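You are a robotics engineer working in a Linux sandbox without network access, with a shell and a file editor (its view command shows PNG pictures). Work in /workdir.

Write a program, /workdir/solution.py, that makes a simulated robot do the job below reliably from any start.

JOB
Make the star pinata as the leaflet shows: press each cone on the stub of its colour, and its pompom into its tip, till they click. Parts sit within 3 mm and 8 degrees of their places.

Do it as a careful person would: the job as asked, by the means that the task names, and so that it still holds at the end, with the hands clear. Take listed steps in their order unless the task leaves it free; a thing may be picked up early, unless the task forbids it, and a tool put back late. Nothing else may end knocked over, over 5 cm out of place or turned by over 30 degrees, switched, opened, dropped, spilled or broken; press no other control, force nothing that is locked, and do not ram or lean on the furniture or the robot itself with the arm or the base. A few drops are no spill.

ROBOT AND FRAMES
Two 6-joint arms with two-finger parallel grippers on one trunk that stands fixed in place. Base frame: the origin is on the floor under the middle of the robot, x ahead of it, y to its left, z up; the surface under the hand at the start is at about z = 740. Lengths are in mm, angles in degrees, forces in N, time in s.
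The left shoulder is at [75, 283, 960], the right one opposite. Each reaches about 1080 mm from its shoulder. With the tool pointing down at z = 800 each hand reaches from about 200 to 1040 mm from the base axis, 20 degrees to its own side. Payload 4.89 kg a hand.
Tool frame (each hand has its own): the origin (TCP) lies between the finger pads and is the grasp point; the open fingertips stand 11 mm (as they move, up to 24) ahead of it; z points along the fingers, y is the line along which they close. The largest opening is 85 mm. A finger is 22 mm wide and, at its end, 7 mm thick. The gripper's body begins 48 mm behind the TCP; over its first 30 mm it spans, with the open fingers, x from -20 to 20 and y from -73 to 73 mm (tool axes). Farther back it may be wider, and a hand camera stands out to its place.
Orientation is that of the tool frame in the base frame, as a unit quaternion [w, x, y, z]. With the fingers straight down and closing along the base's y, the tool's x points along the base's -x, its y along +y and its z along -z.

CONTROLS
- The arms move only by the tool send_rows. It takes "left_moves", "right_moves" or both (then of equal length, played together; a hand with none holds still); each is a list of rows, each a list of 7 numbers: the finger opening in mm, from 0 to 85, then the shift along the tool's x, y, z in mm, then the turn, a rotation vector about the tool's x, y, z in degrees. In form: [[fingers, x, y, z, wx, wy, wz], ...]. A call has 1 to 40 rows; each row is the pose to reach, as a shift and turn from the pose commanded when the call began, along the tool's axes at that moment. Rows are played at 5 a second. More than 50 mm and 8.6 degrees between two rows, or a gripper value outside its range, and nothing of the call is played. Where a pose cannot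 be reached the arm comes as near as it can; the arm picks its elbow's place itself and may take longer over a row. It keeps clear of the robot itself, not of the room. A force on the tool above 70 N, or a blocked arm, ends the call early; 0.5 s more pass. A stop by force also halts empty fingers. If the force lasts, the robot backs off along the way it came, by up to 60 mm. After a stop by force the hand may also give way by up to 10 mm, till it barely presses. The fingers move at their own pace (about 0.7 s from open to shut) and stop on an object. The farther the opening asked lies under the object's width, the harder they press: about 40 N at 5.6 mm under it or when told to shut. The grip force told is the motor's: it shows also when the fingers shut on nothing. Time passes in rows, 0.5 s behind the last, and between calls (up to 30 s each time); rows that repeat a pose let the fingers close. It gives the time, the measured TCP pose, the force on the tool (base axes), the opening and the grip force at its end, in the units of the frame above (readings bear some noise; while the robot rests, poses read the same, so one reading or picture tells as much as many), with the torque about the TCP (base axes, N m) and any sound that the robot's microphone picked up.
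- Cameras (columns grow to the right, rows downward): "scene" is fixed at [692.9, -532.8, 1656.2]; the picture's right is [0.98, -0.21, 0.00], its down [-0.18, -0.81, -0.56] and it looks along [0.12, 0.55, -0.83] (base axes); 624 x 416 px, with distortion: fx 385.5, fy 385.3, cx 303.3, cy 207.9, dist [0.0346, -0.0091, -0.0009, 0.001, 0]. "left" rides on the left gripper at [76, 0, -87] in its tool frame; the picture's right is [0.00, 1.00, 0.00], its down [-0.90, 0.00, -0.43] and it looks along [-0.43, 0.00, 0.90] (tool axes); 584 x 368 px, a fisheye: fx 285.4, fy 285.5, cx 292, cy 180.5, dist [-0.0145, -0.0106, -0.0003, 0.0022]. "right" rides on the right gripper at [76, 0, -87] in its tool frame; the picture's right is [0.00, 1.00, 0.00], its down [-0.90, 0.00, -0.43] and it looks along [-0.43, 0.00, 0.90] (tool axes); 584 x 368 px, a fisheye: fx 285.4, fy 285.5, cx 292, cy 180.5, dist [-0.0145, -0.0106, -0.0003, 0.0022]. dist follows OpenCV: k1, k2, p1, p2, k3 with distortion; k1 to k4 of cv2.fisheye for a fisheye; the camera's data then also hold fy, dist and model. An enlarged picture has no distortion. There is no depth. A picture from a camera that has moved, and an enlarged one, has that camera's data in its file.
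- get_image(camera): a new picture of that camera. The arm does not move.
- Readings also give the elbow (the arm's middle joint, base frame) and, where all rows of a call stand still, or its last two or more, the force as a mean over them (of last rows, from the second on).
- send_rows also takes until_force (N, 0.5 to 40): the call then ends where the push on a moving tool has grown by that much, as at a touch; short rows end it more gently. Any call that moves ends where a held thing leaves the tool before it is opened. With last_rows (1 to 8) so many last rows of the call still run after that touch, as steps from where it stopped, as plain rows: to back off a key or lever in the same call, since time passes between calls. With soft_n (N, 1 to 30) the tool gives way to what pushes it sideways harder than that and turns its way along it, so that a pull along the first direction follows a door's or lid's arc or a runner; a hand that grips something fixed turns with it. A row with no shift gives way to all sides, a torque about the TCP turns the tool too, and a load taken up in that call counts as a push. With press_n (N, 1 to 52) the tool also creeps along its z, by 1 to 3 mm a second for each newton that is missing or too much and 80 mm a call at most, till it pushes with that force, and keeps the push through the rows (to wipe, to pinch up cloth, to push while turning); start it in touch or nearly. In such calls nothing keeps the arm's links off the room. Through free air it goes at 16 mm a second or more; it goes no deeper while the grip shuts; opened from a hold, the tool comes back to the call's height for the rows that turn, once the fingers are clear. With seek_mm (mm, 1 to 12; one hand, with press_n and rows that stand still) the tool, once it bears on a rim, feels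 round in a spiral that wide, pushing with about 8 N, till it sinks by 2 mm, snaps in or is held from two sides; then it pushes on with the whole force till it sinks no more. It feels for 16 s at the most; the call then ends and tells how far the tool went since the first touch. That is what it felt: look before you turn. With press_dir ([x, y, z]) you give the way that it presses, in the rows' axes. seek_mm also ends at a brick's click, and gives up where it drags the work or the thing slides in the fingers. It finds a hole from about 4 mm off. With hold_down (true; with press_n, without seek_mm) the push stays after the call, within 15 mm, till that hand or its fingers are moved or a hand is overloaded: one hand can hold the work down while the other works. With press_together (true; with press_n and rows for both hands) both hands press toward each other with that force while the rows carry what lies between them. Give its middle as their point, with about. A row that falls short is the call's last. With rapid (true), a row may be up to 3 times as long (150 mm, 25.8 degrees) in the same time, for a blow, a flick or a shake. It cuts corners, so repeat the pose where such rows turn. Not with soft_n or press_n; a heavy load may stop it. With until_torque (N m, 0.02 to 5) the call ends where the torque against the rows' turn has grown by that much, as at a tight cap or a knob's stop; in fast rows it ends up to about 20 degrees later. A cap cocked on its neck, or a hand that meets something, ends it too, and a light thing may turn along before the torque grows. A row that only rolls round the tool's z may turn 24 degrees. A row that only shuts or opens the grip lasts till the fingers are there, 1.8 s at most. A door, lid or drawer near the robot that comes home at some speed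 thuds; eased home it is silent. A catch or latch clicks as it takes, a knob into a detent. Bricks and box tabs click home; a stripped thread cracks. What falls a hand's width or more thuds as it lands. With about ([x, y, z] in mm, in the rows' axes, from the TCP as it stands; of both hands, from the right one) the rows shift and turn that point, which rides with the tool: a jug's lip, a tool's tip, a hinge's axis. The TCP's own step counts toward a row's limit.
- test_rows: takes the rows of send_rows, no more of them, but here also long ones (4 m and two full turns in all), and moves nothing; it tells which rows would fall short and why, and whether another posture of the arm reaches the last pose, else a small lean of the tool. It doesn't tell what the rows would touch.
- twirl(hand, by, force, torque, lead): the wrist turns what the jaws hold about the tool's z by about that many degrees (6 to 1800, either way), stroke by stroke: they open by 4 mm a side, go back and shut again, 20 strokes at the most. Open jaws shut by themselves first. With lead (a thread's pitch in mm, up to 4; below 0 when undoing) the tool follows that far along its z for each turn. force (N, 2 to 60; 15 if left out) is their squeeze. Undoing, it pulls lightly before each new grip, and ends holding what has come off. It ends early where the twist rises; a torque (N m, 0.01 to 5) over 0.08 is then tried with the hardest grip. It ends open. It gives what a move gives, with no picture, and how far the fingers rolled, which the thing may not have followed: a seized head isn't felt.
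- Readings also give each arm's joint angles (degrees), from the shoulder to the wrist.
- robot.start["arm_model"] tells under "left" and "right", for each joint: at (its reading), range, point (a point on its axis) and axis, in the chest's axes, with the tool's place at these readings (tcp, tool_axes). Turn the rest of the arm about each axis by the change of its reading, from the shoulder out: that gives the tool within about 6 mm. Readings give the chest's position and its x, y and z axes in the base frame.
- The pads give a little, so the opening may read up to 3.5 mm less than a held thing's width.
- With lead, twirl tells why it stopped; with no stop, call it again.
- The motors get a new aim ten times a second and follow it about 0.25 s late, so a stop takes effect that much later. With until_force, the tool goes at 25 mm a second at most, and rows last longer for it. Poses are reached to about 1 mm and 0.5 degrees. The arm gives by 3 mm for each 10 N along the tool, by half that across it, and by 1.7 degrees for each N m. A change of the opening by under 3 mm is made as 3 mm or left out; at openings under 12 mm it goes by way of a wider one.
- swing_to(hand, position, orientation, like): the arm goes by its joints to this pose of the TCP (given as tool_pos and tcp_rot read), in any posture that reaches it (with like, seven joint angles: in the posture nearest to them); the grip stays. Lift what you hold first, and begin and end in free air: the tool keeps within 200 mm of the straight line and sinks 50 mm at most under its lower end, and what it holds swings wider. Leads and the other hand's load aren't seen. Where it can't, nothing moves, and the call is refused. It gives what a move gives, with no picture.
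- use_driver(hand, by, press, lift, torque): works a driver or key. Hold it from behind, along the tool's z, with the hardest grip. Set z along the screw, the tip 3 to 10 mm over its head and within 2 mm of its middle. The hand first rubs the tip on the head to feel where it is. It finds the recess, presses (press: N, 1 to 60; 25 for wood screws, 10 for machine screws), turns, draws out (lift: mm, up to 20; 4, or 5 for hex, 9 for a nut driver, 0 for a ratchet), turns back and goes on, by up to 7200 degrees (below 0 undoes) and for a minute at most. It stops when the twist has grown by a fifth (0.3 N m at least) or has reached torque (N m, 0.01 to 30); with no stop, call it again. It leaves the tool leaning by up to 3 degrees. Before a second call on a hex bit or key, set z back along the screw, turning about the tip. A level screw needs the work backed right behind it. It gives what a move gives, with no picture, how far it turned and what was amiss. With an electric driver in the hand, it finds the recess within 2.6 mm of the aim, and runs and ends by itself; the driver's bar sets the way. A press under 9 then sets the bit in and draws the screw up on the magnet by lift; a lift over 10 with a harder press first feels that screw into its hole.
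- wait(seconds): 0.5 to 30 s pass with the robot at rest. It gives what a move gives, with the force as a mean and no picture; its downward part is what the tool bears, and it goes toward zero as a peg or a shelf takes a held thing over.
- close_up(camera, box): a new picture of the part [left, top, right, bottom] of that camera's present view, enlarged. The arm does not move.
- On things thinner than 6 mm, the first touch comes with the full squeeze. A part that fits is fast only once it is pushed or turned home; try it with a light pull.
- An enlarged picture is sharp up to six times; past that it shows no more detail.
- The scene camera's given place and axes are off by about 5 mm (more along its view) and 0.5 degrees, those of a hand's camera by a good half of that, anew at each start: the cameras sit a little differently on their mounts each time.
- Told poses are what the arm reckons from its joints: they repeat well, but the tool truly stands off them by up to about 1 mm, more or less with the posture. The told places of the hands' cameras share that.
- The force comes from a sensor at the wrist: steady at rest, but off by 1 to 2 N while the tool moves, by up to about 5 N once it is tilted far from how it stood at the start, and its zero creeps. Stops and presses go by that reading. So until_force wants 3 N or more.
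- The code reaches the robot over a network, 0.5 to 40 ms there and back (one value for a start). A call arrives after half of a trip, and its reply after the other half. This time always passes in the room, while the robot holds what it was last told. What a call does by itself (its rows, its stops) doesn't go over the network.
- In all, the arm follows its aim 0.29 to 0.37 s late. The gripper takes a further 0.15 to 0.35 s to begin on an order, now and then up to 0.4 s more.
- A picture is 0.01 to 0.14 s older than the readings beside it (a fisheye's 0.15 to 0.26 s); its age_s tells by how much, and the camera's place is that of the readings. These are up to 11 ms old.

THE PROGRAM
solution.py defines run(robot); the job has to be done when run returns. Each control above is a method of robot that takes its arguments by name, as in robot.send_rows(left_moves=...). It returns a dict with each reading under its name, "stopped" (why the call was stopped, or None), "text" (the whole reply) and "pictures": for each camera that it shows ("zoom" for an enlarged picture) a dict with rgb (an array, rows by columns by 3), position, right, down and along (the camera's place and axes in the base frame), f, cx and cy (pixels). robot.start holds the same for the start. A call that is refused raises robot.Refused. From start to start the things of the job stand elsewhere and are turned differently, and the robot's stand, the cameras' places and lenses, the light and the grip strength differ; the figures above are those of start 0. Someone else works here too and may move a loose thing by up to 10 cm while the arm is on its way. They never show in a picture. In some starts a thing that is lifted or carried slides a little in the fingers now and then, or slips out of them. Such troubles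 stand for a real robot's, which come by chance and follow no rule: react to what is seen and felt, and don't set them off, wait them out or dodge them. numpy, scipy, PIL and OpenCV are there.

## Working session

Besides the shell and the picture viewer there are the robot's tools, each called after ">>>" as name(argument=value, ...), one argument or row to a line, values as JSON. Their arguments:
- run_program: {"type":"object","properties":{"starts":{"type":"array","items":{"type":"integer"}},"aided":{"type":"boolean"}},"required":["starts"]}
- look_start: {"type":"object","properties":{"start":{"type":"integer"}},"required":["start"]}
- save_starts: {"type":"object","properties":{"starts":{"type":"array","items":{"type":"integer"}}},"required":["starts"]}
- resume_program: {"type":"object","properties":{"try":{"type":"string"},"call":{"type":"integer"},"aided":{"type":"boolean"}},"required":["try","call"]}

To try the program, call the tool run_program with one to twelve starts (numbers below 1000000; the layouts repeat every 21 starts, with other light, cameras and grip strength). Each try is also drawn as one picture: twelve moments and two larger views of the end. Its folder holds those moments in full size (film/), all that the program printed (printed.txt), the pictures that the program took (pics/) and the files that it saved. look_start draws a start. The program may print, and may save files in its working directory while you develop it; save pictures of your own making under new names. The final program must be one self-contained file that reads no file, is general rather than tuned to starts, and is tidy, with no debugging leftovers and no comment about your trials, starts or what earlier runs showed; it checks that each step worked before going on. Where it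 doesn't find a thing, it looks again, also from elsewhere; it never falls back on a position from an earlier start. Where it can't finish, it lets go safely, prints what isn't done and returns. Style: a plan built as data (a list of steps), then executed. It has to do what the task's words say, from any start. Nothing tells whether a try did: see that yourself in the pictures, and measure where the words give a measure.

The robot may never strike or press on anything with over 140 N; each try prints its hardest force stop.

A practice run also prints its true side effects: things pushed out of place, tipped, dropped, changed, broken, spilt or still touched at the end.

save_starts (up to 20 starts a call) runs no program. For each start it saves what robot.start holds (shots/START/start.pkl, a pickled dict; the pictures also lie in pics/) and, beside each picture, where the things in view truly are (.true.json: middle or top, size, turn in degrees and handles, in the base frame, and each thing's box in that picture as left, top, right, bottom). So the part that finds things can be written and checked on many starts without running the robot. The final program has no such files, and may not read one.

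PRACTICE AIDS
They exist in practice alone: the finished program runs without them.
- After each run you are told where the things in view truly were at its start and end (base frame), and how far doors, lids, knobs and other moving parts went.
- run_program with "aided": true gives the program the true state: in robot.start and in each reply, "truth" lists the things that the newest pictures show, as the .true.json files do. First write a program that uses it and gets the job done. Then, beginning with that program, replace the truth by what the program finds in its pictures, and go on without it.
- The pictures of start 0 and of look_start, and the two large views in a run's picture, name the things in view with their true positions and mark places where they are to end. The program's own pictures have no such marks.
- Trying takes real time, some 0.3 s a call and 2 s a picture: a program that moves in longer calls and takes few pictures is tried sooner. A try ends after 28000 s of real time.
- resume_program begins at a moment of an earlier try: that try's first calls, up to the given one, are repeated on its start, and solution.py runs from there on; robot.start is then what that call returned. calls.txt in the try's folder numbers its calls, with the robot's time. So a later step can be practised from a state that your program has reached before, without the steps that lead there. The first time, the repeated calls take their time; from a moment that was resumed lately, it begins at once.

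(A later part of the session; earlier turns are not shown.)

```bash
cd /workdir; cat src/10_head.py src/20_space.py
```

```text
"""Builds the star pinata.

The pot is turned so that one stub after the other faces the working hand. That hand
sets the part on loosely, guided by both hand cameras; then the other hand holds the pot
and the part is pressed till it clicks.  Lengths are in mm, angles in degrees.
"""
import copy
import itertools
import math
from collections import namedtuple

import cv2
import numpy as np
from scipy.optimize import least_squares
from scipy.spatial.transform import Rotation

# The leaflet's steps, in its order.
PLAN = [
    ("survey",),
    ("calibrate",),
    ("station", "cone"),
    ("fit", "cone", "orange"),
    ("fit", "cone", "blue"),
    ("fit", "cone", "green"),
    ("fit", "cone", "red"),
    ("fit", "cone", "purple"),
    ("fit", "cone", "pink"),
    ("fit", "cone", "yellow"),
    ("station", "pompom"),
    ("fit", "pompom", "orange"),
    ("fit", "pompom", "blue"),
    ("fit", "pompom", "red"),
    ("fit", "pompom", "purple"),
    ("fit", "pompom", "pink"),
    ("fit", "pompom", "green"),
    ("fit", "pompom", "yellow"),
    ("inspect",),
]

# Hue, its tolerance and the least saturation of each colour.
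COLOURS = {
    "orange": (21, 11, 0.64),
    "blue": (224, 17, 0.38),
    "red": (1, 13.5, 0.54),
    "purple": (271, 21, 0.32),
    "pink": (-29, 16, 0.42),
    "green": (124, 46, 0.30),
    "yellow": (48, 12, 0.56),
}
RING = ["orange", "blue", "red", "purple", "pink", "green"]  # clockwise from above
TOP = "yellow"

# The kit. Profiles are (place along the axis, radius); a stub's count from the pot's middle.
TABLE = 740.0
POT_HEIGHT, POT_RADIUS, STUB_RISE = 90.0, 55.0, 25.2
FLANGE = [(50.6, 23.4), (58.1, 23.4)]
PLUG = [(58.1, 18.0), (68.6, 18.0), (75.1, 14.1)]
CONE = [(0.0, 22.4), (15.0, 22.2), (91.8, 7.15)]
BAND = (8.9, 18.8)  # where a cone is white
BALL, FRINGE, BALL_FLAT, PEG_END, PEG_RADIUS = 13.5, 15.0, 12.2, 27.2, 2.4
BOARDS = {"cone": (220.0, 9.0), "pompom": (190.0, 22.0)}  # side and thickness
LEAFLET = (420.0, 297.0, 30.0)  # width, height and lean
SEAT = {"cone": FLANGE[1][0], "pompom": FLANGE[1][0] + CONE[-1][0] + BALL_FLAT}
OUTER_END = {"cone": CONE[-1][0], "pompom": BALL}
OVERLAP = {"cone": PLUG[-1][0] - PLUG[0][0], "pompom": PEG_END - BALL_FLAT}

PARTS = [(kind, colour) for kind in ("cone", "pompom") for colour in COLOURS]

# The work.
ATTEMPTS = 5  # at each step
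SURVEYS = [[(730, 130), (730, 400)], [(810, 250), (620, 280)], [(650, 0), (660, 580)]]  # places to look down from
CALIBRATION = [(0, 58, 360, 0), (-40, 50, 250, -50), (0, 42, 230, 0), (40, 55, 280, 60)]  # azimuth, rise, distance, roll
PUSHES = (9, 16, 21, 25, 29, 33, 35, 35)  # forces in N with which a part is pressed, till it clicks
GIVE = 0.38  # how far an arm yields to each newton
SQUEEZE = {"cone": 4.3, "pompom": 10.0}  # how far under a part's width the fingers are sent: card caves in under a full grip
APPROACH, LIFT, RELEASE = 45.0, 40.0, 11.0  # way in to a grasp, way up from it, opening to let go
STANDOFF, CLEAR = 14.0, 40.0  # where a part first stops before its joint, and the helper's fingers behind the pot
VIEWING = 80.0  # opening for a free view
SERVING = 100.0  # azimuth, towards the worker, of the stub that is served

UP = np.array([0.0, 0.0, 1.0])


class Trouble(Exception):
    """A step did not go as planned."""


# ------------------------------------------------------------------ geometry

class Pose(namedtuple("Pose", "p R")):
    """A place and three axes (the columns of R)."""

    @property
    def z(self):
        return self.R[:, 2]

    def apply(self, points):
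        return np.asarray(points, float) @ self.R.T + self.p

    def times(self, other):
        return Pose(self.apply(other.p), self.R @ other.R)

    def inverse(self):
        return Pose(-self.p @ self.R, self.R.T)

    def shifted(self, by):
        return Pose(self.p + by, self.R)

    def backed(self, by):
        return self.shifted(-by * self.z)


def norm(v):
    return math.sqrt(np.dot(v, v))


def unit(v):
    return np.asarray(v, float) / max(norm(v), 1e-9)


def cross(a, b):
    return np.array([a[1] * b[2] - a[2] * b[1], a[2] * b[0] - a[0] * b[2], a[0] * b[1] - a[1] * b[0]])


def wrap(degrees):
    return (degrees + 180.0) % 360.0 - 180.0


def heading(azimuth, rise=0.0):
    a, e = math.radians(azimuth), math.radians(rise)
    return np.array([math.cos(a) * math.cos(e), math.sin(a) * math.cos(e), math.sin(e)])


def azimuth_of(v):
    return math.degrees(math.atan2(v[1], v[0]))


def angle(a, b):
    return math.degrees(math.atan2(norm(cross(a, b)), float(np.dot(a, b))))


def spin(vector):
    """Rotation matrix of a rotation vector in degrees."""
    return cv2.Rodrigues(np.radians(np.asarray(vector, float)))[0]


def spin_of(R):
    return Rotation.from_matrix(R).as_rotvec(degrees=True)


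def swing(a, b):
    """Rotation vector of the least turn that takes direction a to b."""
    return unit(cross(a, b)) * angle(a, b)


def frame(z, x=None):
    """Axes with the given z, and x as near to the given one as can be."""
    z = unit(z)
    if x is None or norm(cross(z, x)) < 1e-4:
        x = np.eye(3)[np.argmin(np.abs(z))]
    x = unit(x - z * np.dot(x, z))
    return np.column_stack([x, cross(z, x), z])


def revolve(profile, count=40):
    turn = np.linspace(0, 2 * np.pi, count, endpoint=False)
    return np.vstack([np.c_[r * np.cos(turn), r * np.sin(turn), np.full(count, s)] for s, r in profile])


def sphere(count):
    """Evenly spread unit vectors."""
    z, turn = np.linspace(-1, 1, 2 * count + 1)[1::2], np.arange(count) * math.pi * (3 - math.sqrt(5))
    return np.c_[np.sqrt(1 - z * z) * np.cos(turn), np.sqrt(1 - z * z) * np.sin(turn), z]


def cone_radius(s):
    return float(np.interp(s, *zip(*CONE)))


def pot_pose(x, y, yaw, z=TABLE + POT_HEIGHT):
    """The pot stands upright; its x axis points to the first stub of the ring."""
    return Pose(np.array([x, y, z], float), spin([0, 0, yaw]))


def stub_pose(colour, out=0.0):
    """A frame on a stub's axis, in the pot's frame; z points outward."""
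    axis = UP if colour == TOP else heading(-60 * RING.index(colour), STUB_RISE)
    return Pose(axis * out, frame(axis, UP))


BALL_PROFILE = [(FRINGE * math.sin(t), FRINGE * math.cos(t)) for t in np.linspace(-0.95, 1.3, 14)]
PEG_PROFILE = [(-PEG_END, 1.3), (4.0 - PEG_END, PEG_RADIUS), (-BALL_FLAT, PEG_RADIUS)]
DIRECTIONS = sphere(6000)
OUTLINE = {"cone": revolve(CONE), "pompom": revolve(BALL_PROFILE, 28), "ball": sphere(400) * FRINGE}
PEG = revolve(PEG_PROFILE, 20)
STUB = revolve([(s - SEAT["cone"], r) for s, r in FLANGE + PLUG], 20)  # in the frame of its cone
TAKER = {"cone": STUB, "pompom": revolve([(65.0, cone_radius(65.0)), CONE[-1]], 20)}  # what takes a part, likewise
SEAMS = [revolve([(s, cone_radius(s)), (s + way, cone_radius(s + way))]) for s, way in zip(BAND, (-1, 1))]

# A convex piece of a body; or a seam: a ring where the colour ends, followed by a ring on its coloured side.
Piece = namedtuple("Piece", "points colour seam", defaults=[False])


def part_pieces(kind, colour):
    """The pieces of a cone, a pompom or just its ball; a peg has no colour of its own."""
    extras = {"cone": [Piece(seam, colour, True) for seam in SEAMS], "pompom": [Piece(PEG, None)], "ball": []}
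    return [Piece(OUTLINE[kind], colour)] + extras[kind]


def pot_pieces(fitted):
    """The coloured pieces of the pot with the parts that it bears."""
    pieces = []
    for colour in COLOURS:
        pieces.append(Piece(stub_pose(colour).apply(revolve(FLANGE)), colour))
        if ("cone", colour) not in fitted:
            pieces.append(Piece(stub_pose(colour).apply(revolve(PLUG)), colour))
    for kind, colour in fitted:
        pieces.append(Piece(stub_pose(colour, SEAT[kind]).apply(OUTLINE[kind]), colour))
    return pieces


# ------------------------------------------------------------------ free space

class Solids:
    """Obstacles as tapered rods, balls and boxes, standing on the table."""

    def __init__(self, floor=TABLE):
        self.floor = floor
        self.rods, self.balls, self.boxes = [], [], []

    def add_profile(self, pose, profile):
        for (s0, r0), (s1, r1) in zip(profile, profile[1:]):
            self.rods.append(np.r_[pose.p + s0 * pose.z, pose.z, s1 - s0, r0, r1])

    def add_part(self, kind, pose):
        if kind == "cone":
            self.add_profile(pose, CONE)
        else:
            self.balls.append(np.r_[pose.p, BALL])
            self.add_profile(pose, [(-PEG_END, PEG_RADIUS), (0.0, PEG_RADIUS)])

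    def add_pot(self, pose, fitted):
        self.balls.append(np.r_[pose.p, POT_RADIUS])
        self.add_profile(pose, [(-POT_HEIGHT, POT_RADIUS), (8 - POT_HEIGHT, POT_RADIUS), (-50.0, 22.0)])
        for colour in COLOURS:
            stub = pose.times(stub_pose(colour))
            self.add_profile(stub, FLANGE)
            if ("cone", colour) not in fitted:
                self.add_profile(stub, PLUG)
        for kind, colour in fitted:
            self.add_part(kind, pose.times(stub_pose(colour, SEAT[kind])))

    def distance(self, points):
        """Distance of each point from the nearest solid (negative inside)."""
        least = points[:, 2] - self.floor
        square = (points ** 2).sum(1)[:, None]
        if self.rods:
            rod = np.array(self.rods)
            base, axis, length, r0, r1 = rod[:, :3], rod[:, 3:6], rod[:, 6], rod[:, 7], rod[:, 8]
            s = points @ axis.T - (base * axis).sum(1)
            off = np.sqrt(np.maximum(square - 2 * points @ base.T + (base ** 2).sum(1) - s * s, 0))
            slope = (r1 - r0) / length
            side = (off - r0 - slope * np.clip(s, 0, length)) / np.hypot(1, slope)
            end = np.maximum(-s, s - length)
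            gap = np.where((side > 0) & (end > 0), np.hypot(side, end), np.maximum(side, end))
            least = np.minimum(least, gap.min(1))
        if self.balls:
            ball = np.array(self.balls)
            far = np.sqrt(np.maximum(square - 2 * points @ ball[:, :3].T + (ball[:, :3] ** 2).sum(1), 0))
            least = np.minimum(least, (far - ball[:, 3]).min(1))
        for pose, half in self.boxes:
            q = np.abs((points - pose.p) @ pose.R) - half
            least = np.minimum(least, np.linalg.norm(np.maximum(q, 0), axis=1) + np.minimum(q.max(1), 0))
        return least

    def clearance(self, balls):
        """The least gap between the solids and balls given as rows (x, y, z, radius)."""
        group = np.arange(len(balls)) // 12  # only groups whose first ball is near enough are measured in full
        lead = balls[::12]
        near = self.distance(lead[:, :3])
        offset = balls[:, :3] - lead[group, :3]
        close = balls[near[group] - np.sqrt((offset * offset).sum(1)) - balls[:, 3] <= (near - lead[:, 3]).min() + 1e-6]
        return float((self.distance(close[:, :3]) - close[:, 3]).min())


def fingertip(gap):
    """How far the fingertips stand ahead of the tool's origin."""
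    return float(np.interp(gap, [0, 25, 40, 50, 65, 85], [24.6, 24.5, 23.2, 21.6, 18.3, 11.5]))


def finger_boxes(gap):
    """The fingers' boxes in the tool frame, as (low corner, high corner, point spacing)."""
    tip, g = fingertip(gap), gap / 2
    one = [((-11, g, tip - 38), (11, g + 7, tip), 3.7),
           ((-9, g + 7, tip - 38), (9, g + 13.5, tip - 6), 8),
           ((-19, g - 1, tip - 58), (19, g + 14, tip - 38), 11),
           ((-14, g + 14, tip - 62), (14, g + 34, tip - 42), 11),
           ((-19, g + 10, -92), (19, 67 + gap / 14, tip - 62), 16)]
    return one + [((lo[0], -hi[1], lo[2]), (hi[0], -lo[1], hi[2]), step) for lo, hi, step in one]


BODY_BOXES = [((-20, -42, -102), (20, 42, -47), 14),
              ((-55, -19, -121), (-30, 19, -82), 14),
              ((64, -21, -116), (99, 21, -81), 14),
              ((36, -10, -126), (70, 10, -104), 20)]
EYE = np.array([76.0, 0.0, -99.0])  # the way from the pads to the hand's camera
_hand_balls = {}


def hand_balls(gap):
    """The hand's surface in the tool frame; all but the pads keep a few mm more room."""
    gap = round(gap)
    if gap not in _hand_balls:
        rows = [[0, 0, -back, 41] for back in range(140, 240, 20)]
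        rows += [[*point, 4] for point in revolve([(-102, 37.5), (-118, 37.5)], 16)]
        for lo, hi, step in finger_boxes(gap) + BODY_BOXES:
            ticks = [np.linspace(a, b, math.ceil((b - a) / step) + 1) for a, b in zip(lo, hi)]
            grid = np.array(list(itertools.product(*ticks)))
            skin = grid[(np.isclose(grid, lo) | np.isclose(grid, hi)).any(1)]
            rows += [[*point, 0 if step < 10 else step / 4] for point in skin]
        _hand_balls[gap] = np.array(rows, float)
    return _hand_balls[gap]


# The hand in a few large balls, as the other arm has to reckon with it.
HAND_BULK = np.array([[0, y, z, r] for y, z, r in [(0, 0, 26), (-35, 0, 26), (35, 0, 26), (-45, -40, 36), (45, -40, 36),
                                                   (-45, -80, 36), (45, -80, 36), (0, -60, 36), (0, -110, 56),
                                                   (0, -160, 44), (0, -200, 44)]] + [[80, 0, -98, 32]], float)


def placed(balls, pose):
    return np.c_[pose.apply(balls[:, :3]), balls[:, 3]]


def part_balls(kind):
    """A part's shape as balls in its own frame."""
    if kind == "cone":
        return np.c_[revolve([(s, cone_radius(s)) for s in np.linspace(0, CONE[-1][0], 9)], 12), np.zeros(108)]
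    return np.array([[0, 0, 0, BALL]] + [[0, 0, -s, PEG_RADIUS] for s in (15, 19, 22, 25)], float)


# ------------------------------------------------------------------ arms

def eased(count):
    """Shares of a way, at most 1 / count apart, that begin and end slowly."""
    pace = np.ones(count) if count < 3 else np.r_[0.3, 0.7, np.ones(count - 2), 0.7, 0.3]
    return np.cumsum(pace) / pace.sum()


class Arm:
    """Closed-form kinematics of one arm, measured from the model that the robot gives."""

    LIMITS = np.array([[-120, 120], [-70, 104], [15, 156], [-55, 262], [22, 158], [-168, 168]], float)
    SPACING = np.array([np.roll([1 - t, t, 0, 0, 0, 0, 0], first) for first, count in ((0, 8), (2, 4), (4, 4), (6, 1))
                        for t in np.linspace(0, 1, count)])

    def __init__(self, start, side):
        model = start["arm_model"][side]
        chest = np.array(start["chest position"], float)
        point = np.array(model["point"], float) + chest
        axis = np.array(model["axis"], float)
        self.side = 1.0 if side == "left" else -1.0
        self.base = point[0]
        self.upper = norm(cross(point[3] - point[1], axis[1]))
        self.fore = norm(cross(point[4] - point[3], axis[1]))
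        self.elbow_offset = (point[3] - point[0]) @ axis[1]
        self.offset = (point[5] - point[0]) @ axis[1]
        self.wrist = abs((point[6] - point[5]) @ axis[5])
        self.tool = abs((np.array(model["tcp"]) + chest - point[5]) @ np.array(model["tool_axes"][2]))

    def plane(self, p, z):
        """The last wrist joint, the arm plane's azimuth and normal, and the middle wrist axis."""
        last = p - self.tool * z
        d = last - self.base
        azimuth = azimuth_of(d) - math.degrees(math.asin(self.offset / max(math.hypot(d[0], d[1]), 200.0)))
        across = heading(azimuth + 90)
        return last, azimuth, across, unit(cross(z, across))

    def roll(self, pose):
        link = self.plane(pose.p, pose.z)[3]
        return math.degrees(math.atan2(link @ pose.R[:, 1], -link @ pose.R[:, 0]))

    def rolled(self, p, z, roll):
        """The tool pose at p along z with the last joint at the given angle."""
        return Pose(p, frame(z, spin(z * roll) @ -self.plane(p, z)[3]))

    def joints(self, pose):
        """The joint angles at a tool pose, or None if the arm is too short or too long for it."""
        last, azimuth, across, link = self.plane(pose.p, pose.z)
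        ahead, middle = heading(azimuth), last - self.wrist * link - self.base
        x, h = middle @ ahead, middle[2]
        c = (x * x + h * h - self.upper ** 2 - self.fore ** 2) / (2 * self.upper * self.fore)
        if abs(c) > 1 or norm((last - self.base)[:2]) < 220:
            return None
        bend = math.acos(c)
        lift = math.atan2(x, h) - math.atan2(self.fore * math.sin(bend), self.upper + self.fore * c)
        pitch = (math.degrees(lift + bend + math.atan2(link[2], link @ ahead)) + 76) % 360 - 76
        roll = math.atan2(link @ pose.R[:, 1], -link @ pose.R[:, 0])
        return np.array([azimuth, math.degrees(lift), math.degrees(bend), pitch, angle(pose.z, across), math.degrees(roll)])

    def reaches(self, pose, slack=0.0):
        joints = self.joints(pose)
        return joints is not None and bool((np.abs(joints - np.clip(joints, *self.LIMITS.T)) <= slack).all())

    def strain(self, pose):
        """How near the joints are to their limits: 0 when well inside, 1 for each that is at one."""
        joints = self.joints(pose)
        return float(np.clip(1 - np.abs(joints[:, None] - self.LIMITS).min(1) / 12, 0, 1).sum())

    def links(self, pose, radius=49.0):
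        """The forearm and the wrist as balls."""
        last, azimuth, across, link = self.plane(pose.p, pose.z)
        joints, middle = self.joints(pose), last - self.wrist * link
        elbow = self.base + self.elbow_offset * across + self.upper * heading(azimuth, 30 if joints is None else 90 - joints[1])
        first = middle + (self.elbow_offset - self.offset) * across
        ends = np.array([elbow, first, first + 20 * self.side * across, middle, middle - 20 * link, last, last - 20 * pose.z])
        return np.c_[self.SPACING @ ends, np.full(len(self.SPACING), radius)]

    def path(self, a, b, step=30.0, turn=7.0):
        """Poses from a to b: the tool goes straight and its last joint turns evenly."""
        tilt, roll_a, roll_b = swing(a.z, b.z), self.roll(a), self.roll(b)

        def at(t):
            return self.rolled(a.p + t * (b.p - a.p), spin(tilt * t) @ a.z, roll_a + t * (roll_b - roll_a))

        probe = [at(t) for t in np.linspace(0, 1, 7)]
        fastest = 6 * max(norm(spin_of(u.R.T @ v.R)) for u, v in zip(probe, probe[1:]))
        count = max(1, math.ceil(max(norm(b.p - a.p) / step, fastest / turn)))
        return at, count


class Hand:
    """One hand: its readings, its moves and its camera."""

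    def __init__(self, rig, side):
        self.rig, self.side = rig, side
        self.arm = Arm(rig.robot.start, side)
        self.opening = min(85.0, self.gap)
        self.lens = rig.robot.start["pictures"][side]
        self.mount = self.pose.inverse().times(camera_pose(self.lens))
        self.mount_error = np.zeros(6)
        self.load = None  # the held part and its pose in the tool frame

    def reading(self, name):
        return self.rig.state[f"{self.side}_{name}"]

    @property
    def pose(self):
        w, x, y, z = self.reading("tcp_rot")
        return Pose(np.array(self.reading("tool_pos"), float), Rotation.from_quat([x, y, z, w]).as_matrix())

    @property
    def gap(self):
        return float(self.reading("finger_gap"))

    @property
    def force(self):
        return np.array(self.reading("force"), float)

    def balls(self, pose, gap, load=None):
        """Hand, arm and load as balls with the tool at a pose within reach."""
        rows = [placed(hand_balls(gap), pose), self.arm.links(pose)]
        if load:
            (kind, _), held = load
            rows.append(placed(part_balls(kind), pose.times(held)))
        return np.vstack(rows)

    def bulk(self):
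        return np.vstack([placed(HAND_BULK, self.pose), self.arm.links(self.pose, 66.0)])

    def play(self, poses, **options):
        """Sends the poses as rows; tells whether all were played."""
        for first in range(0, len(poses), 40):
            back = self.pose.inverse()
            steps = [back.times(pose) for pose in poses[first:first + 40]]
            rows = [[float(v) for v in (self.opening, *step.p, *spin_of(step.R))] for step in steps]
            if self.rig.call("send_rows", **{self.side + "_moves": rows}, **options)["stopped"]:
                return False
        return True

    def move(self, *goals, step=42.0, turn=7.5, settle=1, **options):
        """Goes straight from pose to pose, easing in and out; tells whether nothing stopped it."""
        poses = []
        for start, goal in zip((self.pose,) + goals, goals):
            at, count = self.arm.path(start, goal, step, turn)
            poses += map(at, eased(count) if step > 8 else np.arange(1, count + 1) / count)
        while poses:
            # A call's rows stay well under half a turn from its start.
            turned = [norm(spin_of(self.pose.R.T @ pose.R)) > 150 for pose in poses[:38]] + [True]
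            batch, poses = poses[:turned.index(True)], poses[turned.index(True):]
            if not self.play(batch + batch[-1:] * settle, **options):
                return False
            if norm(self.pose.p - batch[-1].p) > 25:
                raise Trouble(f"the {self.side} arm fell short")
        return True

    @property
    def grips(self):
        """Whether something keeps the fingers from the opening asked."""
        return self.gap - self.opening > 1.5

    def set_gap(self, opening):
        self.opening = max(0.0, float(opening))
        self.play([self.pose] * 2)

    def firm_up(self):
        """Tightens a grip that is slack; tells whether the fingers hold something."""
        if self.gap - self.opening < 2.2:
            self.set_gap(self.opening - 3)
        return self.grips

    def aim(self, target, direction, distance, x_hint, above=6.0):
        """The tool pose whose camera sees the target from that direction, clear of the fingers."""
        sight = frame(-unit(direction), x_hint)
        ray = self.mount.R @ np.array([0, -math.sin(math.radians(above)), math.cos(math.radians(above))])
        R = sight @ frame(ray, np.array([1.0, 0, 0])).T
        return Pose(target + distance * unit(direction) - R @ self.mount.p, R)

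    def look(self, target=None, half=None):
        """An enlarged picture of the ball about the target, or of the whole middle of the view."""
        height, width = self.lens["rgb"].shape[:2]
        if target is None:
            u, v, size = self.lens["cx"], height / 2, height / 2
        else:
            ray = self.pose.times(self.mount).inverse().apply(target)
            u, v = self.lens["f"] * math.radians(angle(ray, UP)) * unit(ray[:2]) + [self.lens["cx"], self.lens["cy"]]
            size = np.clip(self.lens["f"] * half / norm(ray), 30, height / 2)
        u, v = np.clip(u, size, width - size), np.clip(v, size, height - size)
        box = [int(u - size), int(v - size), int(u + size), int(v + size)]
        picture = self.rig.call("close_up", camera=self.side, box=box)["pictures"]["zoom"]
        view = View(picture, self.side, self.mount_error)
        for hand in self.rig.hands.values():
            view.hide(hand.pose, finger_boxes(hand.gap) + BODY_BOXES[:1 if hand is self else 4])
        return view


class Rig:
    """The robot, its latest readings and what its microphone has picked up."""

    def __init__(self, robot):
        self.robot, self.state, self.clicks = robot, dict(robot.start), 0
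        self.hands = {side: Hand(self, side) for side in ("left", "right")}

    def call(self, name, **arguments):
        try:
            reply = getattr(self.robot, name)(**arguments)
        except self.robot.Refused as refusal:
            raise Trouble(f"{name} was refused: {refusal}") from refusal
        self.state.update(reply)
        heard = " ".join(line for line in reply["text"].splitlines() if line.startswith("heard"))
        self.clicks += "snap" in heard or "click" in heard
        return reply

    def nudge(self, shifts):
        """Shifts the aims of the hands together."""
        shares = np.linspace(0, 1, math.ceil(max(map(norm, shifts.values())) / 4 + 1e-6) + 1)[1:]
        moves = {hand.side + "_moves": [[hand.opening, *map(float, share * shift @ hand.pose.R), 0, 0, 0] for share in (*shares, 1)]
                 for hand, shift in shifts.items()}
        self.call("send_rows", **moves)

    def other(self, hand):
        return self.hands["right" if hand.side == "left" else "left"]
```

```bash
cd /workdir; cat src/30_view.py src/40_find.py
```

```text
# ------------------------------------------------------------------ pictures

def camera_pose(picture):
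    axes = np.array([picture["right"], picture["down"], picture["along"]], float).T
    return Pose(np.array(picture["position"], float), Rotation.from_matrix(axes).as_matrix())


class View:
    """An enlarged picture with its camera and a colour label for each pixel."""

    def __init__(self, picture, side, mount_error):
        self.side, self.told = side, camera_pose(picture)
        self.f, self.centre = float(picture["f"]), np.array([picture["cx"], picture["cy"]], float)
        self.correct(mount_error)
        self.rgb = np.asarray(picture["rgb"], np.float32) / 255
        self.hidden = np.zeros(self.rgb.shape[:2], np.uint8)
        hue, saturation, value = cv2.split(cv2.cvtColor(cv2.GaussianBlur(self.rgb, (0, 0), 0.8), cv2.COLOR_RGB2HSV))
        masks = {colour: (np.abs(wrap(hue - h)) < width) & (saturation > least) & (value > 0.1)
                 for colour, (h, width, least) in COLOURS.items()}
        masks["wood"] = (np.abs(hue - 27) < 16) & (saturation > 0.2) & (value > 0.15) & ~masks["orange"] & ~masks["yellow"]
        masks["white"] = (saturation < 0.2) & (value > 0.8 * np.median(value))
        self.mask = {name: mask.astype(np.uint8) for name, mask in masks.items()}
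        drab = ~np.any(list(masks.values()), 0) | (value < 0.18) | masks["wood"] & (value < 0.5 * np.median(value))
        self.drab = cv2.dilate(cv2.erode(drab.astype(np.uint8), np.ones((5, 5))), np.ones((9, 9)))  # what may be a hand

    def correct(self, error):
        self.camera = self.told.times(Pose(np.array(error[:3], float), spin(error[3:])))

    def project(self, points):
        v = (points - self.camera.p) @ self.camera.R
        return v[..., :2] / np.maximum(v[..., 2:], 5.0) * self.f + self.centre

    def rays(self, pixels):
        pixels = np.asarray(pixels, float)
        v = np.concatenate([(pixels - self.centre) / self.f, np.ones(pixels.shape[:-1] + (1,))], -1)
        return v @ self.camera.R.T / np.linalg.norm(v, axis=-1, keepdims=True)

    def on_level(self, pixels, z):
        rays = self.rays(pixels)
        return self.camera.p + rays * (z - self.camera.p[2]) / np.minimum(rays[..., 2:], -1e-3)

    def scale(self, point):
        """Pixels to the mm at a point."""
        return self.f / max((point - self.camera.p) @ self.camera.z, 5.0)

    def sample(self, image, pixels, outside=0.0):
        grid = np.asarray(pixels, np.float32)
        flat = grid.reshape(-1, grid.shape[-2], 2)
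        blocks = [cv2.remap(image, flat[i:i + 30000], None, cv2.INTER_LINEAR, borderValue=[outside] * 3)
                  for i in range(0, len(flat), 30000)]
        return np.concatenate(blocks).reshape(grid.shape[:-1] + image.shape[2:])

    def sees(self, points):
        pixels = np.atleast_2d(self.project(points))
        return self.sample(self.hidden, pixels, 1) == 0

    def paint(self, points, canvas=None):
        """The filled outline of a convex body."""
        canvas = np.zeros_like(self.hidden) if canvas is None else canvas
        pixels = np.clip(self.project(points), -20000, 20000).astype(np.float32)
        cv2.fillConvexPoly(canvas, np.round(cv2.convexHull(pixels) * 4).astype(np.int32), 1, shift=2)
        return canvas

    def without(self, bodies):
        """The same view with these convex bodies marked as hiding what lies behind them."""
        view = copy.copy(self)
        view.hidden = self.hidden.copy()
        for points in bodies:
            if ((points - self.camera.p) @ self.camera.z).min() > 10:
                self.paint(points, view.hidden)
        return view

    def hide(self, pose, boxes):
        """Marks what a hand covers: the drab pixels within its boxes."""
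        corners = [pose.apply(list(itertools.product(*zip(np.subtract(lo, 2), np.add(hi, 2))))) for lo, hi, _ in boxes]
        self.hidden |= self.without(corners).hidden & self.drab

    def facing(self, ring, least):
        """The sides of a ring that face the camera, as indices of their two ends."""
        outward, sight = ring - ring.mean(0), self.camera.p - ring
        first = np.flatnonzero((outward * sight).sum(1) > least * norm(outward[0]) * norm(sight[0]))
        return first, (first + 1) % len(ring)

    def edges(self, pieces, index, reach):
        """Finds the picture's edges across the outline of one piece.

        Gives for each edge two of the piece's points with the share between them, the
        outline's normal, and the edge's pixel. A piece without a colour takes any edge.
        """
        points, colour, seam = pieces[index]
        pixels = self.project(points)
        if seam:
            hull, follow = self.facing(points[:len(points) // 2], 0.3)
            inner = pixels[hull + len(points) // 2]
        else:
            hull = cv2.convexHull(pixels.astype(np.float32), returnPoints=False)[:, 0]
            follow, inner = np.roll(hull, -1), pixels.mean(0)
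        if len(hull) < 3 or np.ptp(pixels, axis=0).max() > 4000:
            return None
        run = pixels[follow] - pixels[hull]
        length = np.maximum(np.linalg.norm(run, axis=1), 1e-6)
        start = np.r_[0, np.cumsum(length)]
        along = np.arange(0, start[-1], np.clip(start[-1] / 150, 2.5, 8.0))
        k = np.searchsorted(start, along, "right") - 1
        share = (along - start[k]) / length[k]
        spot = pixels[hull[k]] + run[k] * share[:, None]
        normal = np.c_[run[k, 1], -run[k, 0]] / length[k, None]
        normal *= np.sign(((pixels[hull] - inner)[k] * normal).sum(1))[:, None]

        cover = self.hidden.copy()
        for other in pieces[:index] + pieces[index + 1:]:
            if other.colour and colour in (other.colour, None) and not (seam or other.seam):
                self.paint(other.points, cover)
        free = self.sample(cover, spot + 1.5 * normal, 1) == 0
        reach = max(2.0, round(reach * self.scale(points.mean(0))))
        shade = round(3 * self.scale(points.mean(0)))  # a shaded rim may lose its colour this far in
        offset = np.arange(-reach - 4 - shade, reach + 4.1, 0.5)
        line = spot[:, None] + normal[:, None] * offset[None, :, None]
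        profile = self.sample(self.rgb, line)
        slope = np.linalg.norm(profile[:, 4:] - profile[:, :-4], axis=2) ** 2
        slope = np.pad(slope, ((0, 0), (2, 2)))
        if colour is None:
            score = np.sqrt(slope) / (profile.mean((1, 2))[:, None] + 0.05) / 0.12
            nearness = 1 - 0.5 * (offset / reach) ** 2
        else:
            inside = self.sample(self.mask[colour].astype(np.float32), line, 0.5)
            last = np.maximum.accumulate(np.where(inside > 0.9, np.arange(len(offset)), -len(offset)), 1)
            tint = np.take_along_axis(profile, np.maximum(last, 0)[..., None], 1)
            alike = np.linalg.norm(profile - tint, axis=2) < np.minimum(0.1, 0.35 * np.linalg.norm(tint, axis=2))
            inside[alike & (np.arange(len(offset)) - last < 2 * shade)] = 1
            inside[self.sample(self.hidden, line) > 0] = 0.5
            score = cv2.filter2D(inside, -1, np.r_[np.ones(7), 0, -np.ones(7)][None] / 7)
            nearness = 1 - 0.15 * np.abs(offset) / reach
        best = np.argmax((score * nearness)[:, 8 + 2 * shade:-8], 1) + 8 + 2 * shade
        good = free & (score[np.arange(len(best)), best] > 0.75)
        window = best[:, None] + np.arange(-5, 6)
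        weight = np.take_along_axis(slope, window, 1)
        weight = np.maximum(weight - 0.3 * weight.max(1, keepdims=True), 0) + 1e-12
        edge = spot + normal * ((weight * offset[window]).sum(1) / weight.sum(1))[:, None]
        if not good.any():
            return None
        return hull[k][good], follow[k][good], share[good], normal[good], edge[good]


def fit_outlines(views, bodies, place, spread, reaches):
    """Moves bodies till their outlines lie on the pictures' edges.

    bodies are lists of pieces; place(x) gives their poses (and may correct the cameras).
    The result x is held near zero with the given spread; the reaches (mm) narrow the search in turn.
    """
    spread = np.asarray(spread, float)
    x = np.zeros(len(spread))
    for reach in reaches:
        poses, found = place(x), []
        pieces = [piece._replace(points=pose.apply(piece.points)) for pose, body in zip(poses, bodies) for piece in body]
        for b, body in enumerate(bodies):
            for view in views:
                rows = []
                for i, (points, _, _) in enumerate(body, sum(map(len, bodies[:b]))):
                    hit = view.edges(pieces, i, reach)
                    if hit:
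                        first, second, share, normal, edge = hit
                        rows.append(np.c_[points[first] + (points[second] - points[first]) * share[:, None],
                                          normal, edge])
                if rows:
                    rows = np.vstack(rows)
                    found.append((b, view, rows, view.scale(poses[b].apply(rows[:, :3].mean(0)))))

        def residuals(x):
            poses = place(x)
            gaps = [((view.project(poses[b].apply(rows[:, :3])) - rows[:, 5:]) * rows[:, 3:5]).sum(1) / scale
                    for b, view, rows, scale in found]
            gap = np.concatenate(gaps + [np.zeros(0)]) / max(0.25, reach / 4)
            return np.r_[0.5 * np.sign(gap) * np.sqrt(np.log1p(gap ** 2)), x / spread]

        x = least_squares(residuals, x, x_scale=spread, max_nfev=8).x
    return x


def nudged(pose, x):
    """The pose shifted by x[:3] and leant by x[3:5] about its own x and y."""
    return Pose(pose.p + x[:3], pose.R @ spin([x[3], x[4], 0]))


def slid(pot, x):
    """The pot shifted on the table by x[:2] and turned by x[2]."""
    return Pose(pot.p + [x[0], x[1], 0], spin([0, 0, x[2]]) @ pot.R)


def likeness(views, pieces, pose):
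    """How well a body's colour fills its outline, but for its band, and ends there: 0 to 1, or None if unseen."""
    points, colour, scores = pose.apply(pieces[0].points), pieces[0].colour, []
    rings = [pose.apply(piece.points[:len(piece.points) // 2]) for piece in pieces if piece.seam]
    for view in views:
        if ((points - view.camera.p) @ view.camera.z).min() < 30:
            continue
        hull = cv2.convexHull(view.project(points).astype(np.float32))[:, 0]
        rim = math.ceil(5 * view.scale(points[0]))
        low = np.maximum(np.floor(hull.min(0)).astype(int) - rim, 0)
        high = np.minimum(np.ceil(hull.max(0)).astype(int) + rim + 1, view.hidden.shape[::-1])
        if (high <= low).any():
            continue
        window = np.s_[low[1]:high[1], low[0]:high[0]]
        corners = np.round((hull - low) * 4).astype(np.int32)
        shape = cv2.fillConvexPoly(np.zeros_like(view.hidden[window]), corners, 1, shift=2)
        around = cv2.polylines(shape.copy(), [corners], True, 1, 2 * rim, shift=2) > shape
        band = np.zeros_like(shape)
        if rings:
            first, second = view.facing(rings[0], 0.0)
            lower, upper = np.round((view.project(np.array(rings)) - low) * 4).astype(np.int32)
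            cv2.fillPoly(band, list(np.stack([lower[first], lower[second], upper[second], upper[first]], 1)), 1, shift=2)
        shown, tinted = view.hidden[window] == 0, view.mask[colour][window] > 0
        inside = shown & (shape > 0)
        if inside.sum() > 0.3 * cv2.contourArea(hull):
            scores.append((inside & (tinted ^ (band > 0))).sum() / (inside.sum() + (around & shown & tinted).sum()))
    return float(np.mean(scores)) if scores else None


# ------------------------------------------------------------------ finding things

WORK_AREA = ((520.0, -760.0), (1120.0, 760.0))  # what the arms can reach of the table's level


def blobs(view, colour, level, least, most):
    """Middles, on the given level, of the colour's patches that measure least to most mm2."""
    _, _, stats, middles = cv2.connectedComponentsWithStats(view.mask[colour] * (view.hidden == 0).astype(np.uint8))
    for area, pixel in zip(stats[1:, cv2.CC_STAT_AREA], middles[1:]):
        point = view.on_level(pixel, level)
        inside = (point[:2] > WORK_AREA[0]).all() and (point[:2] < WORK_AREA[1]).all()
        if inside and least < area / view.scale(point) ** 2 < most:
            yield pixel


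def find_pot(views, fitted, height):
    """The pot's pose, from the colours of its stubs or cones; None if it isn't in the views."""
    out = {colour: 100.0 if ("cone", colour) in fitted else 66.0 for colour in COLOURS}
    yaws = np.radians(np.arange(0, 360, 5.0))
    offsets = np.array(list(itertools.product(np.arange(-24, 25, 4.0), repeat=2)))
    best, best_score = None, 0.5
    for view in views:
        for pixel in blobs(view, TOP, height + out[TOP], 600, 9000):
            middles = np.c_[view.on_level(pixel, height + out[TOP])[:2] + offsets, np.full(len(offsets), height)]
            score, count = 0.0, 1.0
            for colour in COLOURS:
                for x, y, z in stub_pose(colour, out[colour]).apply(revolve([(0, 9.0)], 4)):
                    turned = np.c_[x * np.cos(yaws) - y * np.sin(yaws), x * np.sin(yaws) + y * np.cos(yaws), z + 0 * yaws]
                    for other in views:
                        pixels = other.project(middles[:, None] + turned)
                        shown = other.sample(other.hidden, pixels, 1) == 0
                        score, count = score + shown * other.sample(other.mask[colour], pixels), count + shown
            score = score / np.maximum(count, 20)
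            if score.max() > best_score:
                i, j = np.unravel_index(np.argmax(score), score.shape)
                best, best_score = pot_pose(*middles[i, :2], math.degrees(yaws[j]), height), score.max()
    if best is None:
        return None
    return slid(best, fit_outlines(views, [pot_pieces(fitted)], lambda x: [slid(best, x)], [8, 8, 8], (9, 5, 2.5, 1.2)))


def pot_likeness(view, pot, fitted):
    """How well a view shows the pot's nearer stubs or cones at this pose: 0 to 1."""
    scores = []
    for colour in COLOURS:
        seat = pot.times(stub_pose(colour, SEAT["cone"]))
        if seat.z @ unit(view.camera.p - pot.p) > 0.1:
            body, *seams = part_pieces("cone", colour) if ("cone", colour) in fitted else [Piece(STUB, colour)]
            scores.append(likeness([view], [Piece(np.vstack([body.points, STUB]), colour)] + seams, seat))
    scores = sorted(score for score in scores if score is not None)
    return float(np.mean(scores[len(scores) // 2:])) if scores else 0.0


def fit_cameras(views, pot):
    """The pot's pose and each hand camera's mounting error, from views of the bare pot."""
    def errors(x):
        return {"left": x[4:10], "right": x[10:16]}

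    def place(x):
        for view in views:
            view.correct(errors(x)[view.side])
        return [slid(pot, x).shifted(x[3] * UP)]

    x = fit_outlines(views, [pot_pieces([])], place, [10, 10, 10, 1] + [4, 4, 4, 0.4, 0.4, 0.4] * 2, (8, 4, 2, 1, 1))
    return place(x)[0], errors(x)


def guesses(view, kind, colour):
    """Poses that a part may have if it makes one of the view's patches of its colour."""
    if kind == "pompom":
        for pixel in blobs(view, colour, TABLE + BALL, 200, 1500):
            for lift in (0.0, BOARDS[kind][1]):
                yield Pose(view.on_level(pixel, TABLE + BALL + lift), np.eye(3))
        return
    for pixel in blobs(view, colour, TABLE + 25, 500, 6000):
        yield Pose(view.on_level(pixel, TABLE + 45) - 38 * UP, np.eye(3))
        for azimuth in range(0, 360, 15):
            yield Pose(view.on_level(pixel, TABLE + 21), frame(heading(azimuth, -7))).backed(48)


def rough_pieces(kind, colour):
    """What can be found of a part before its axis is known."""
    return part_pieces(kind if kind == "cone" else "ball", colour)


def refit(views, kind, colour, pose, reaches):
    """The pose near the given one at which a cone or a pompom's ball fits the pictures best."""
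    rise = 6.0 if len(views) > 1 else 3.0 if kind == "cone" else 1.0
    lean = 1e-3 if kind == "pompom" else 1.5 if angle(pose.z, UP) < 8 else 10.0
    x = fit_outlines(views, [rough_pieces(kind, colour)], lambda x: [nudged(pose, x)], [6, 6, rise, lean, lean], reaches)
    return nudged(pose, x)


def find_part(views, kind, colour, prior=None):
    """The pose of a loose part and how like it the pictures are there (a pompom's axis stays open)."""
    def rated(poses):
        scores = [likeness(views, rough_pieces(kind, colour), pose) or 0.0 for pose in poses]
        return [(scores[i], poses[i]) for i in np.argsort(scores)[::-1] if scores[i] > 0.2]

    poses = [pose for view in views for pose in guesses(view, kind, colour)]
    tries = [pose for _, pose in rated(poses)[:3]] + [pose for _, pose in rated([prior] if prior else [])]
    fits = rated([refit(views, kind, colour, pose, (9, 5, 2.5, 1.5)) for pose in tries])
    return fits[0] if fits else (0.0, None)


def fringe_lines(view, centre, colour):
    """Normals, line directions and weights of the slits and tiers seen on a pompom's ball."""
    scale = view.scale(centre)
    grey = cv2.GaussianBlur(np.log(view.rgb.max(2) + 0.03), (0, 0), max(0.6, 0.1 * scale))
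    gx, gy = cv2.Scharr(grey, -1, 1, 0), cv2.Scharr(grey, -1, 0, 1)
    tensor = cv2.GaussianBlur(np.dstack([gx * gx - gy * gy, 2 * gx * gy, gx * gx + gy * gy]), (0, 0), max(0.8, 0.3 * scale))
    normals = DIRECTIONS[DIRECTIONS @ unit(view.camera.p - centre) > 0.42]
    points = centre + normals * (BALL + FRINGE) / 2
    shown = view.sees(points) & (view.sample(cv2.erode(view.mask[colour], np.ones((5, 5))), view.project(points)) > 0)
    if shown.sum() < 30:
        return np.zeros((0, 7))
    normals, pixels = normals[shown], view.project(points[shown])
    a, b, power = view.sample(tensor, pixels).T + 1e-9
    turn = 0.5 * np.arctan2(b, a)
    lines = np.cross(np.cross(view.rays(pixels), view.rays(pixels + np.c_[-np.sin(turn), np.cos(turn)])), normals)
    weight = (a * a + b * b) / power ** 2 * np.minimum(np.sqrt(power / np.median(power)), 2)
    return np.c_[normals, lines / np.linalg.norm(lines, axis=1, keepdims=True), weight]


def fringe_score(axes, lines):
    """How well the fringe runs along the meridians and parallels about each axis (at most 1)."""
    u, v = axes @ lines[:, 3:6].T, axes @ np.cross(lines[:, :3], lines[:, 3:6]).T
    return (2 * ((u * u - v * v) / (u * u + v * v + 1e-3)) ** 2 - 1) @ lines[:, 6] / (lines[:, 6].sum() + 1e-9)


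def peg_score(view, centre, colour, axes):
    """Evidence in one view for a peg that points against each of the axes."""
    spine = centre - axes[:, None] * np.linspace(BALL_FLAT + 1.5, PEG_END - 2.5, 9)[None, :, None]
    sight = spine - view.camera.p
    sight /= np.linalg.norm(sight, axis=2, keepdims=True)
    across = np.cross(sight, axes[:, None])
    breadth = np.linalg.norm(across, axis=2)
    across /= breadth[..., None] + 1e-9
    depth = ((spine - centre) * sight).sum(2)
    clear = np.linalg.norm(spine - centre - depth[..., None] * sight, axis=2) > FRINGE + 0.5
    shown = (clear | (depth < 0)) & (view.sample(view.hidden, view.project(spine), 1) == 0)
    grey = np.log(view.rgb + 0.04)
    steps = []
    for side in (across, -across):
        inner, middle, outer, beyond = (view.sample(grey, view.project(spine + side * (PEG_RADIUS + out)))
                                        for out in (-1.6, -0.55, 0.55, 1.6))
        steps.append(np.linalg.norm(middle - outer, axis=2)
                     - 0.35 * np.linalg.norm(outer - beyond, axis=2) - 0.1 * np.linalg.norm(inner - middle, axis=2))
    first, second = np.clip(np.array(steps) / 0.2, 0, 1)
    tinted = view.sample(view.mask[colour], view.project(spine))
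    evidence = np.where(clear, (0.3 * (first + second) + np.minimum(first, second) - 0.5) * breadth, 0.5) - 1.2 * tinted
    return (evidence * shown).mean(1)


def find_axis(views, centre, colour, plausible):
    """A pompom's axis from its fringe and its peg; plausible(axes) rates axes beforehand."""
    lines = np.vstack([fringe_lines(view, centre, colour) for view in views])
    coarse = DIRECTIONS[::2]
    rating = fringe_score(coarse, lines[::2]) + plausible(coarse)
    grid = np.array(list(itertools.product(np.arange(-14, 14.1, 1.4), repeat=2)))
    options = []
    for _ in range(3):
        seed = coarse[np.argmax(rating)]
        rating[coarse @ seed > 0.93] = -np.inf
        axes = np.c_[np.tan(np.radians(grid)), np.ones(len(grid))] @ frame(seed).T
        axes /= np.linalg.norm(axes, axis=1, keepdims=True)
        score = fringe_score(axes, lines) + plausible(axes) + sum(peg_score(view, centre, colour, axes) for view in views)
        options.append((score.max(), axes[np.argmax(score)]))
    return max(options, key=lambda option: option[0])[1]


def resting_axes(centre):
    """Rates a resting pompom's axes: the peg can't reach into the table; mostly it lies on it or stands."""
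    def plausible(axes):
        tip = centre[2] - PEG_END * axes[:, 2]
        return 0.15 * (np.abs(tip - TABLE - 2) < 3) - 2.0 * (tip < TABLE - 3) - 0.3 * (tip > centre[2] + 14)
    return plausible


def resting_pompom(views, colour, centre, ground):
    """The pose of a loose pompom whose ball has been found above the given level."""
    sight = unit(sum(unit(view.camera.p - centre) for view in views))
    grounded = abs(centre[2] - BALL - ground) < 8
    centre = centre + grounded * sight * (ground + BALL - centre[2]) / sight[2]
    pose = Pose(centre, frame(find_axis(views, centre, colour, resting_axes(centre))))
    spread = [2, 2, 0.2 if grounded else 2, 4, 4]
    pose = nudged(pose, fit_outlines(views, [part_pieces("pompom", colour)], lambda x: [nudged(pose, x)], spread, (2, 1.5, 1)))
    return Pose(pose.p, np.eye(3)) if angle(pose.z, UP) < 12 else pose


def after_slip(views, part, pose, tool):
    """Rough poses that a held part may have: it may have slid or turned between the fingers."""
    kind, colour = part
    if kind == "pompom":
        centre = refit(views, kind, colour, pose, (8, 4, 2)).p
        axis = find_axis(views, centre, colour, lambda axes: 0.5 * (axes @ pose.z - 1) - 2.0 * (axes @ pose.z < 0.3))
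        return [Pose(centre, spin(swing(pose.z, axis)) @ pose.R)]
    pads, options = tool.p + 12 * tool.z, []
    for turn, x, z in itertools.product(range(-32, 33, 8), (-7, 0, 7), (-7, 0, 7)):
        R = spin(tool.R[:, 1] * turn)
        slipped = Pose(pads + R @ (pose.p - pads) + tool.R @ [x, 0, z], R @ pose.R)
        score = likeness(views, part_pieces(*part), slipped) or 0.0
        options.append((score - abs(turn) / 600 - math.hypot(x, z) / 300, slipped))
    return [pose, max(options, key=lambda option: option[0])[1]]


def fit_joint(views, part, pose, pot, fitted):
    """The poses of a part and of the pot that is to take it, from a picture by one hand or by each."""
    eyes = [view.camera for view in views]

    def place(x):
        for view, eye in zip(views[1:], eyes[1:]):
            view.camera = eye.shifted(x[11:])  # the two arms don't quite agree on where things are
        return [nudged(pose, x), Pose(pot.p + x[5:8], spin(x[8:11]) @ pot.R)]

    spread = [4, 4, 4, 6, 6] + [4, 4, 1, 1, 1, 3] + [0.7] * 3
    reaches = (7, 4, 2, 1.2) if part[0] == "cone" else (4, 2, 1.5, 1)
    return place(fit_outlines(views, [part_pieces(*part), pot_pieces(fitted)], place, spread, reaches))


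def find_held(views, part, pose, tool, pot, fitted):
    """The poses of a part that is held before its joint and of the pot; None unless both hands' pictures show them."""
    kind, colour = part
    taker = stub_pose(colour, SEAT["cone"]).apply(TAKER[kind])
    best, best_score = None, 0.5
    for rough in after_slip([view.without([pot.apply(taker)]) for view in views], part, pose, tool):
        own, other = copies = [copy.copy(view) for view in views]
        poses = fit_joint(copies, part, rough, pot, fitted)
        scores = [likeness([view], part_pieces(*part), poses[0]) or 0.0 for view in copies]
        if kind == "pompom":  # from the side a finger hides the ball, but the peg has to show
            scores[1] = other.sees(poses[0].apply(PEG[:40])).mean()
        scores.append(max(likeness([view], [Piece(taker, colour)], poses[1]) or 0.0 for view in (own, other)))
        if min(scores) > 0.45 and np.mean(scores) > best_score:
            best, best_score = poses, np.mean(scores)
    return best


def top_view(view, low, high, level, step):
    """The pixels of a level grid (rows along x, columns along y) and which of them are in sight."""
    x, y = np.meshgrid(np.arange(low[0], high[0], step), np.arange(low[1], high[1], step), indexing="ij")
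    pixels = view.project(np.dstack([x, y, np.full_like(x, level)]))
    return pixels, view.sample(view.hidden, pixels, 1) == 0


def board_corners(kind, pose, layers=(0.0,)):
    """Corners of a board, whose pose lies in the middle of its top."""
    side, thickness = BOARDS[kind]
    return pose.apply([(x * side / 2, y * side / 2, -depth * thickness) for x in (-1, 1) for y in (-1, 1) for depth in layers])


def find_board(views, kind, near):
    """A board's pose about a place: it is a little yellower than the table and has sharp edges."""
    (side, thickness), step = BOARDS[kind], 2.0
    low, level = near[:2] - 290, TABLE + thickness
    tint, sharp, count = 0.0, 0.0, 1e-3
    for view in views:
        pixels, shown = top_view(view, low, low + 580, level, step)
        wood = shown & (view.sample(cv2.erode(view.mask["wood"], np.ones((3, 3))), pixels) > 0)
        if wood.sum() < 2000:
            continue
        red, green, blue = cv2.split(cv2.GaussianBlur(view.sample(view.rgb, pixels), (0, 0), 0.7))
        yellow = (green - blue) / np.maximum(red - blue, 0.02)
        grey = np.log(green + 0.03)
        detail = grey - cv2.GaussianBlur(grey, (0, 0), 1.5)
        slopes = np.dstack([cv2.Sobel(detail, -1, 0, 1), cv2.Sobel(detail, -1, 1, 0)])
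        tint = tint + wood * np.clip((yellow - np.median(yellow[wood])) / 0.1, -0.6, 1.2)
        sharp = sharp + wood[..., None] * slopes / 0.12
        count = count + wood
    if np.ndim(count) == 0:
        return None
    tint, sharp = tint / count, sharp / count[..., None]
    x, y = np.meshgrid(*[np.arange(-90, 91) * step] * 2, indexing="ij")
    best, best_score = None, 0.15
    for yaw in np.arange(0, 90, 1.5):
        ahead, left = heading(yaw)[:2], heading(yaw + 90)[:2]
        u, v = np.abs(x * ahead[0] + y * ahead[1]), np.abs(x * left[0] + y * left[1])
        out = np.maximum(u, v) - side / 2
        band = np.clip(-out / step, -1, 1) * (np.abs(out) < 20)
        score = cv2.filter2D(tint, -1, band / (band > 0).sum(), borderType=cv2.BORDER_CONSTANT)
        for normal, part in ((ahead, u >= v), (left, u < v)):
            line = np.clip(1 - np.abs(out) / step, 0, 1) * part
            score += cv2.filter2D(np.minimum(np.abs(sharp @ normal), 1), -1, 0.35 * line / line.sum(),
                                  borderType=cv2.BORDER_CONSTANT)
        if score.max() > best_score:
            middle = low + step * np.array(np.unravel_index(np.argmax(score), score.shape))
            best, best_score = Pose(np.r_[middle, level], spin([0, 0, yaw])), score.max()
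    return best


def largest_patch(views, name, low, high, closing):
    """The convex outline (x, y) of the largest patch of a colour on the table's level."""
    step, found = 4.0, False
    for view in views:
        pixels, shown = top_view(view, low, high, TABLE, step)
        patch = (shown & (view.sample(view.mask[name], pixels) > 0)).astype(np.uint8)
        found = found | (cv2.morphologyEx(patch, cv2.MORPH_OPEN, np.ones((closing, closing))) > 0)
    count, labels, stats, _ = cv2.connectedComponentsWithStats(found.astype(np.uint8))
    if count < 2 or stats[1:, cv2.CC_STAT_AREA].max() < 400:
        return None
    cells = np.argwhere(labels == 1 + np.argmax(stats[1:, cv2.CC_STAT_AREA]))
    return cv2.convexHull((cells * step + low).astype(np.float32))


def find_table(views):
    return largest_patch(views, "wood", np.array([400.0, -1000.0]), (1200.0, 1000.0), 6)


def find_leaflet(views):
    """The leaning leaflet as a box (pose, half sizes), from its lower edge on the table."""
    outline = largest_patch(views, "white", np.array([850.0, -600.0]), (1300.0, 700.0), 3)
    if outline is None:
        return None
    corners = cv2.approxPolyDP(outline, 10, True)[:, 0].astype(float)
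    sides = [(a, b) for a, b in zip(corners, np.roll(corners, -1, 0))
             if abs((b - a)[1]) > abs((b - a)[0]) and min(a[0], b[0]) < corners[:, 0].min() + 30]
    if not sides:
        return None
    first, second = sorted(max(sides, key=lambda side: norm(side[1] - side[0])), key=lambda corner: corner[0])
    width, height, lean = LEAFLET
    along = np.r_[unit(second - first), 0.0]
    upward = heading(azimuth_of(along) - math.copysign(90, along[1]), 90 - lean)
    middle = np.r_[first, TABLE] + along * width / 2 + upward * height / 2
    return Pose(middle, frame(upward, along)), np.array([width / 2 + 15, 12.0, height / 2 + 10])
```

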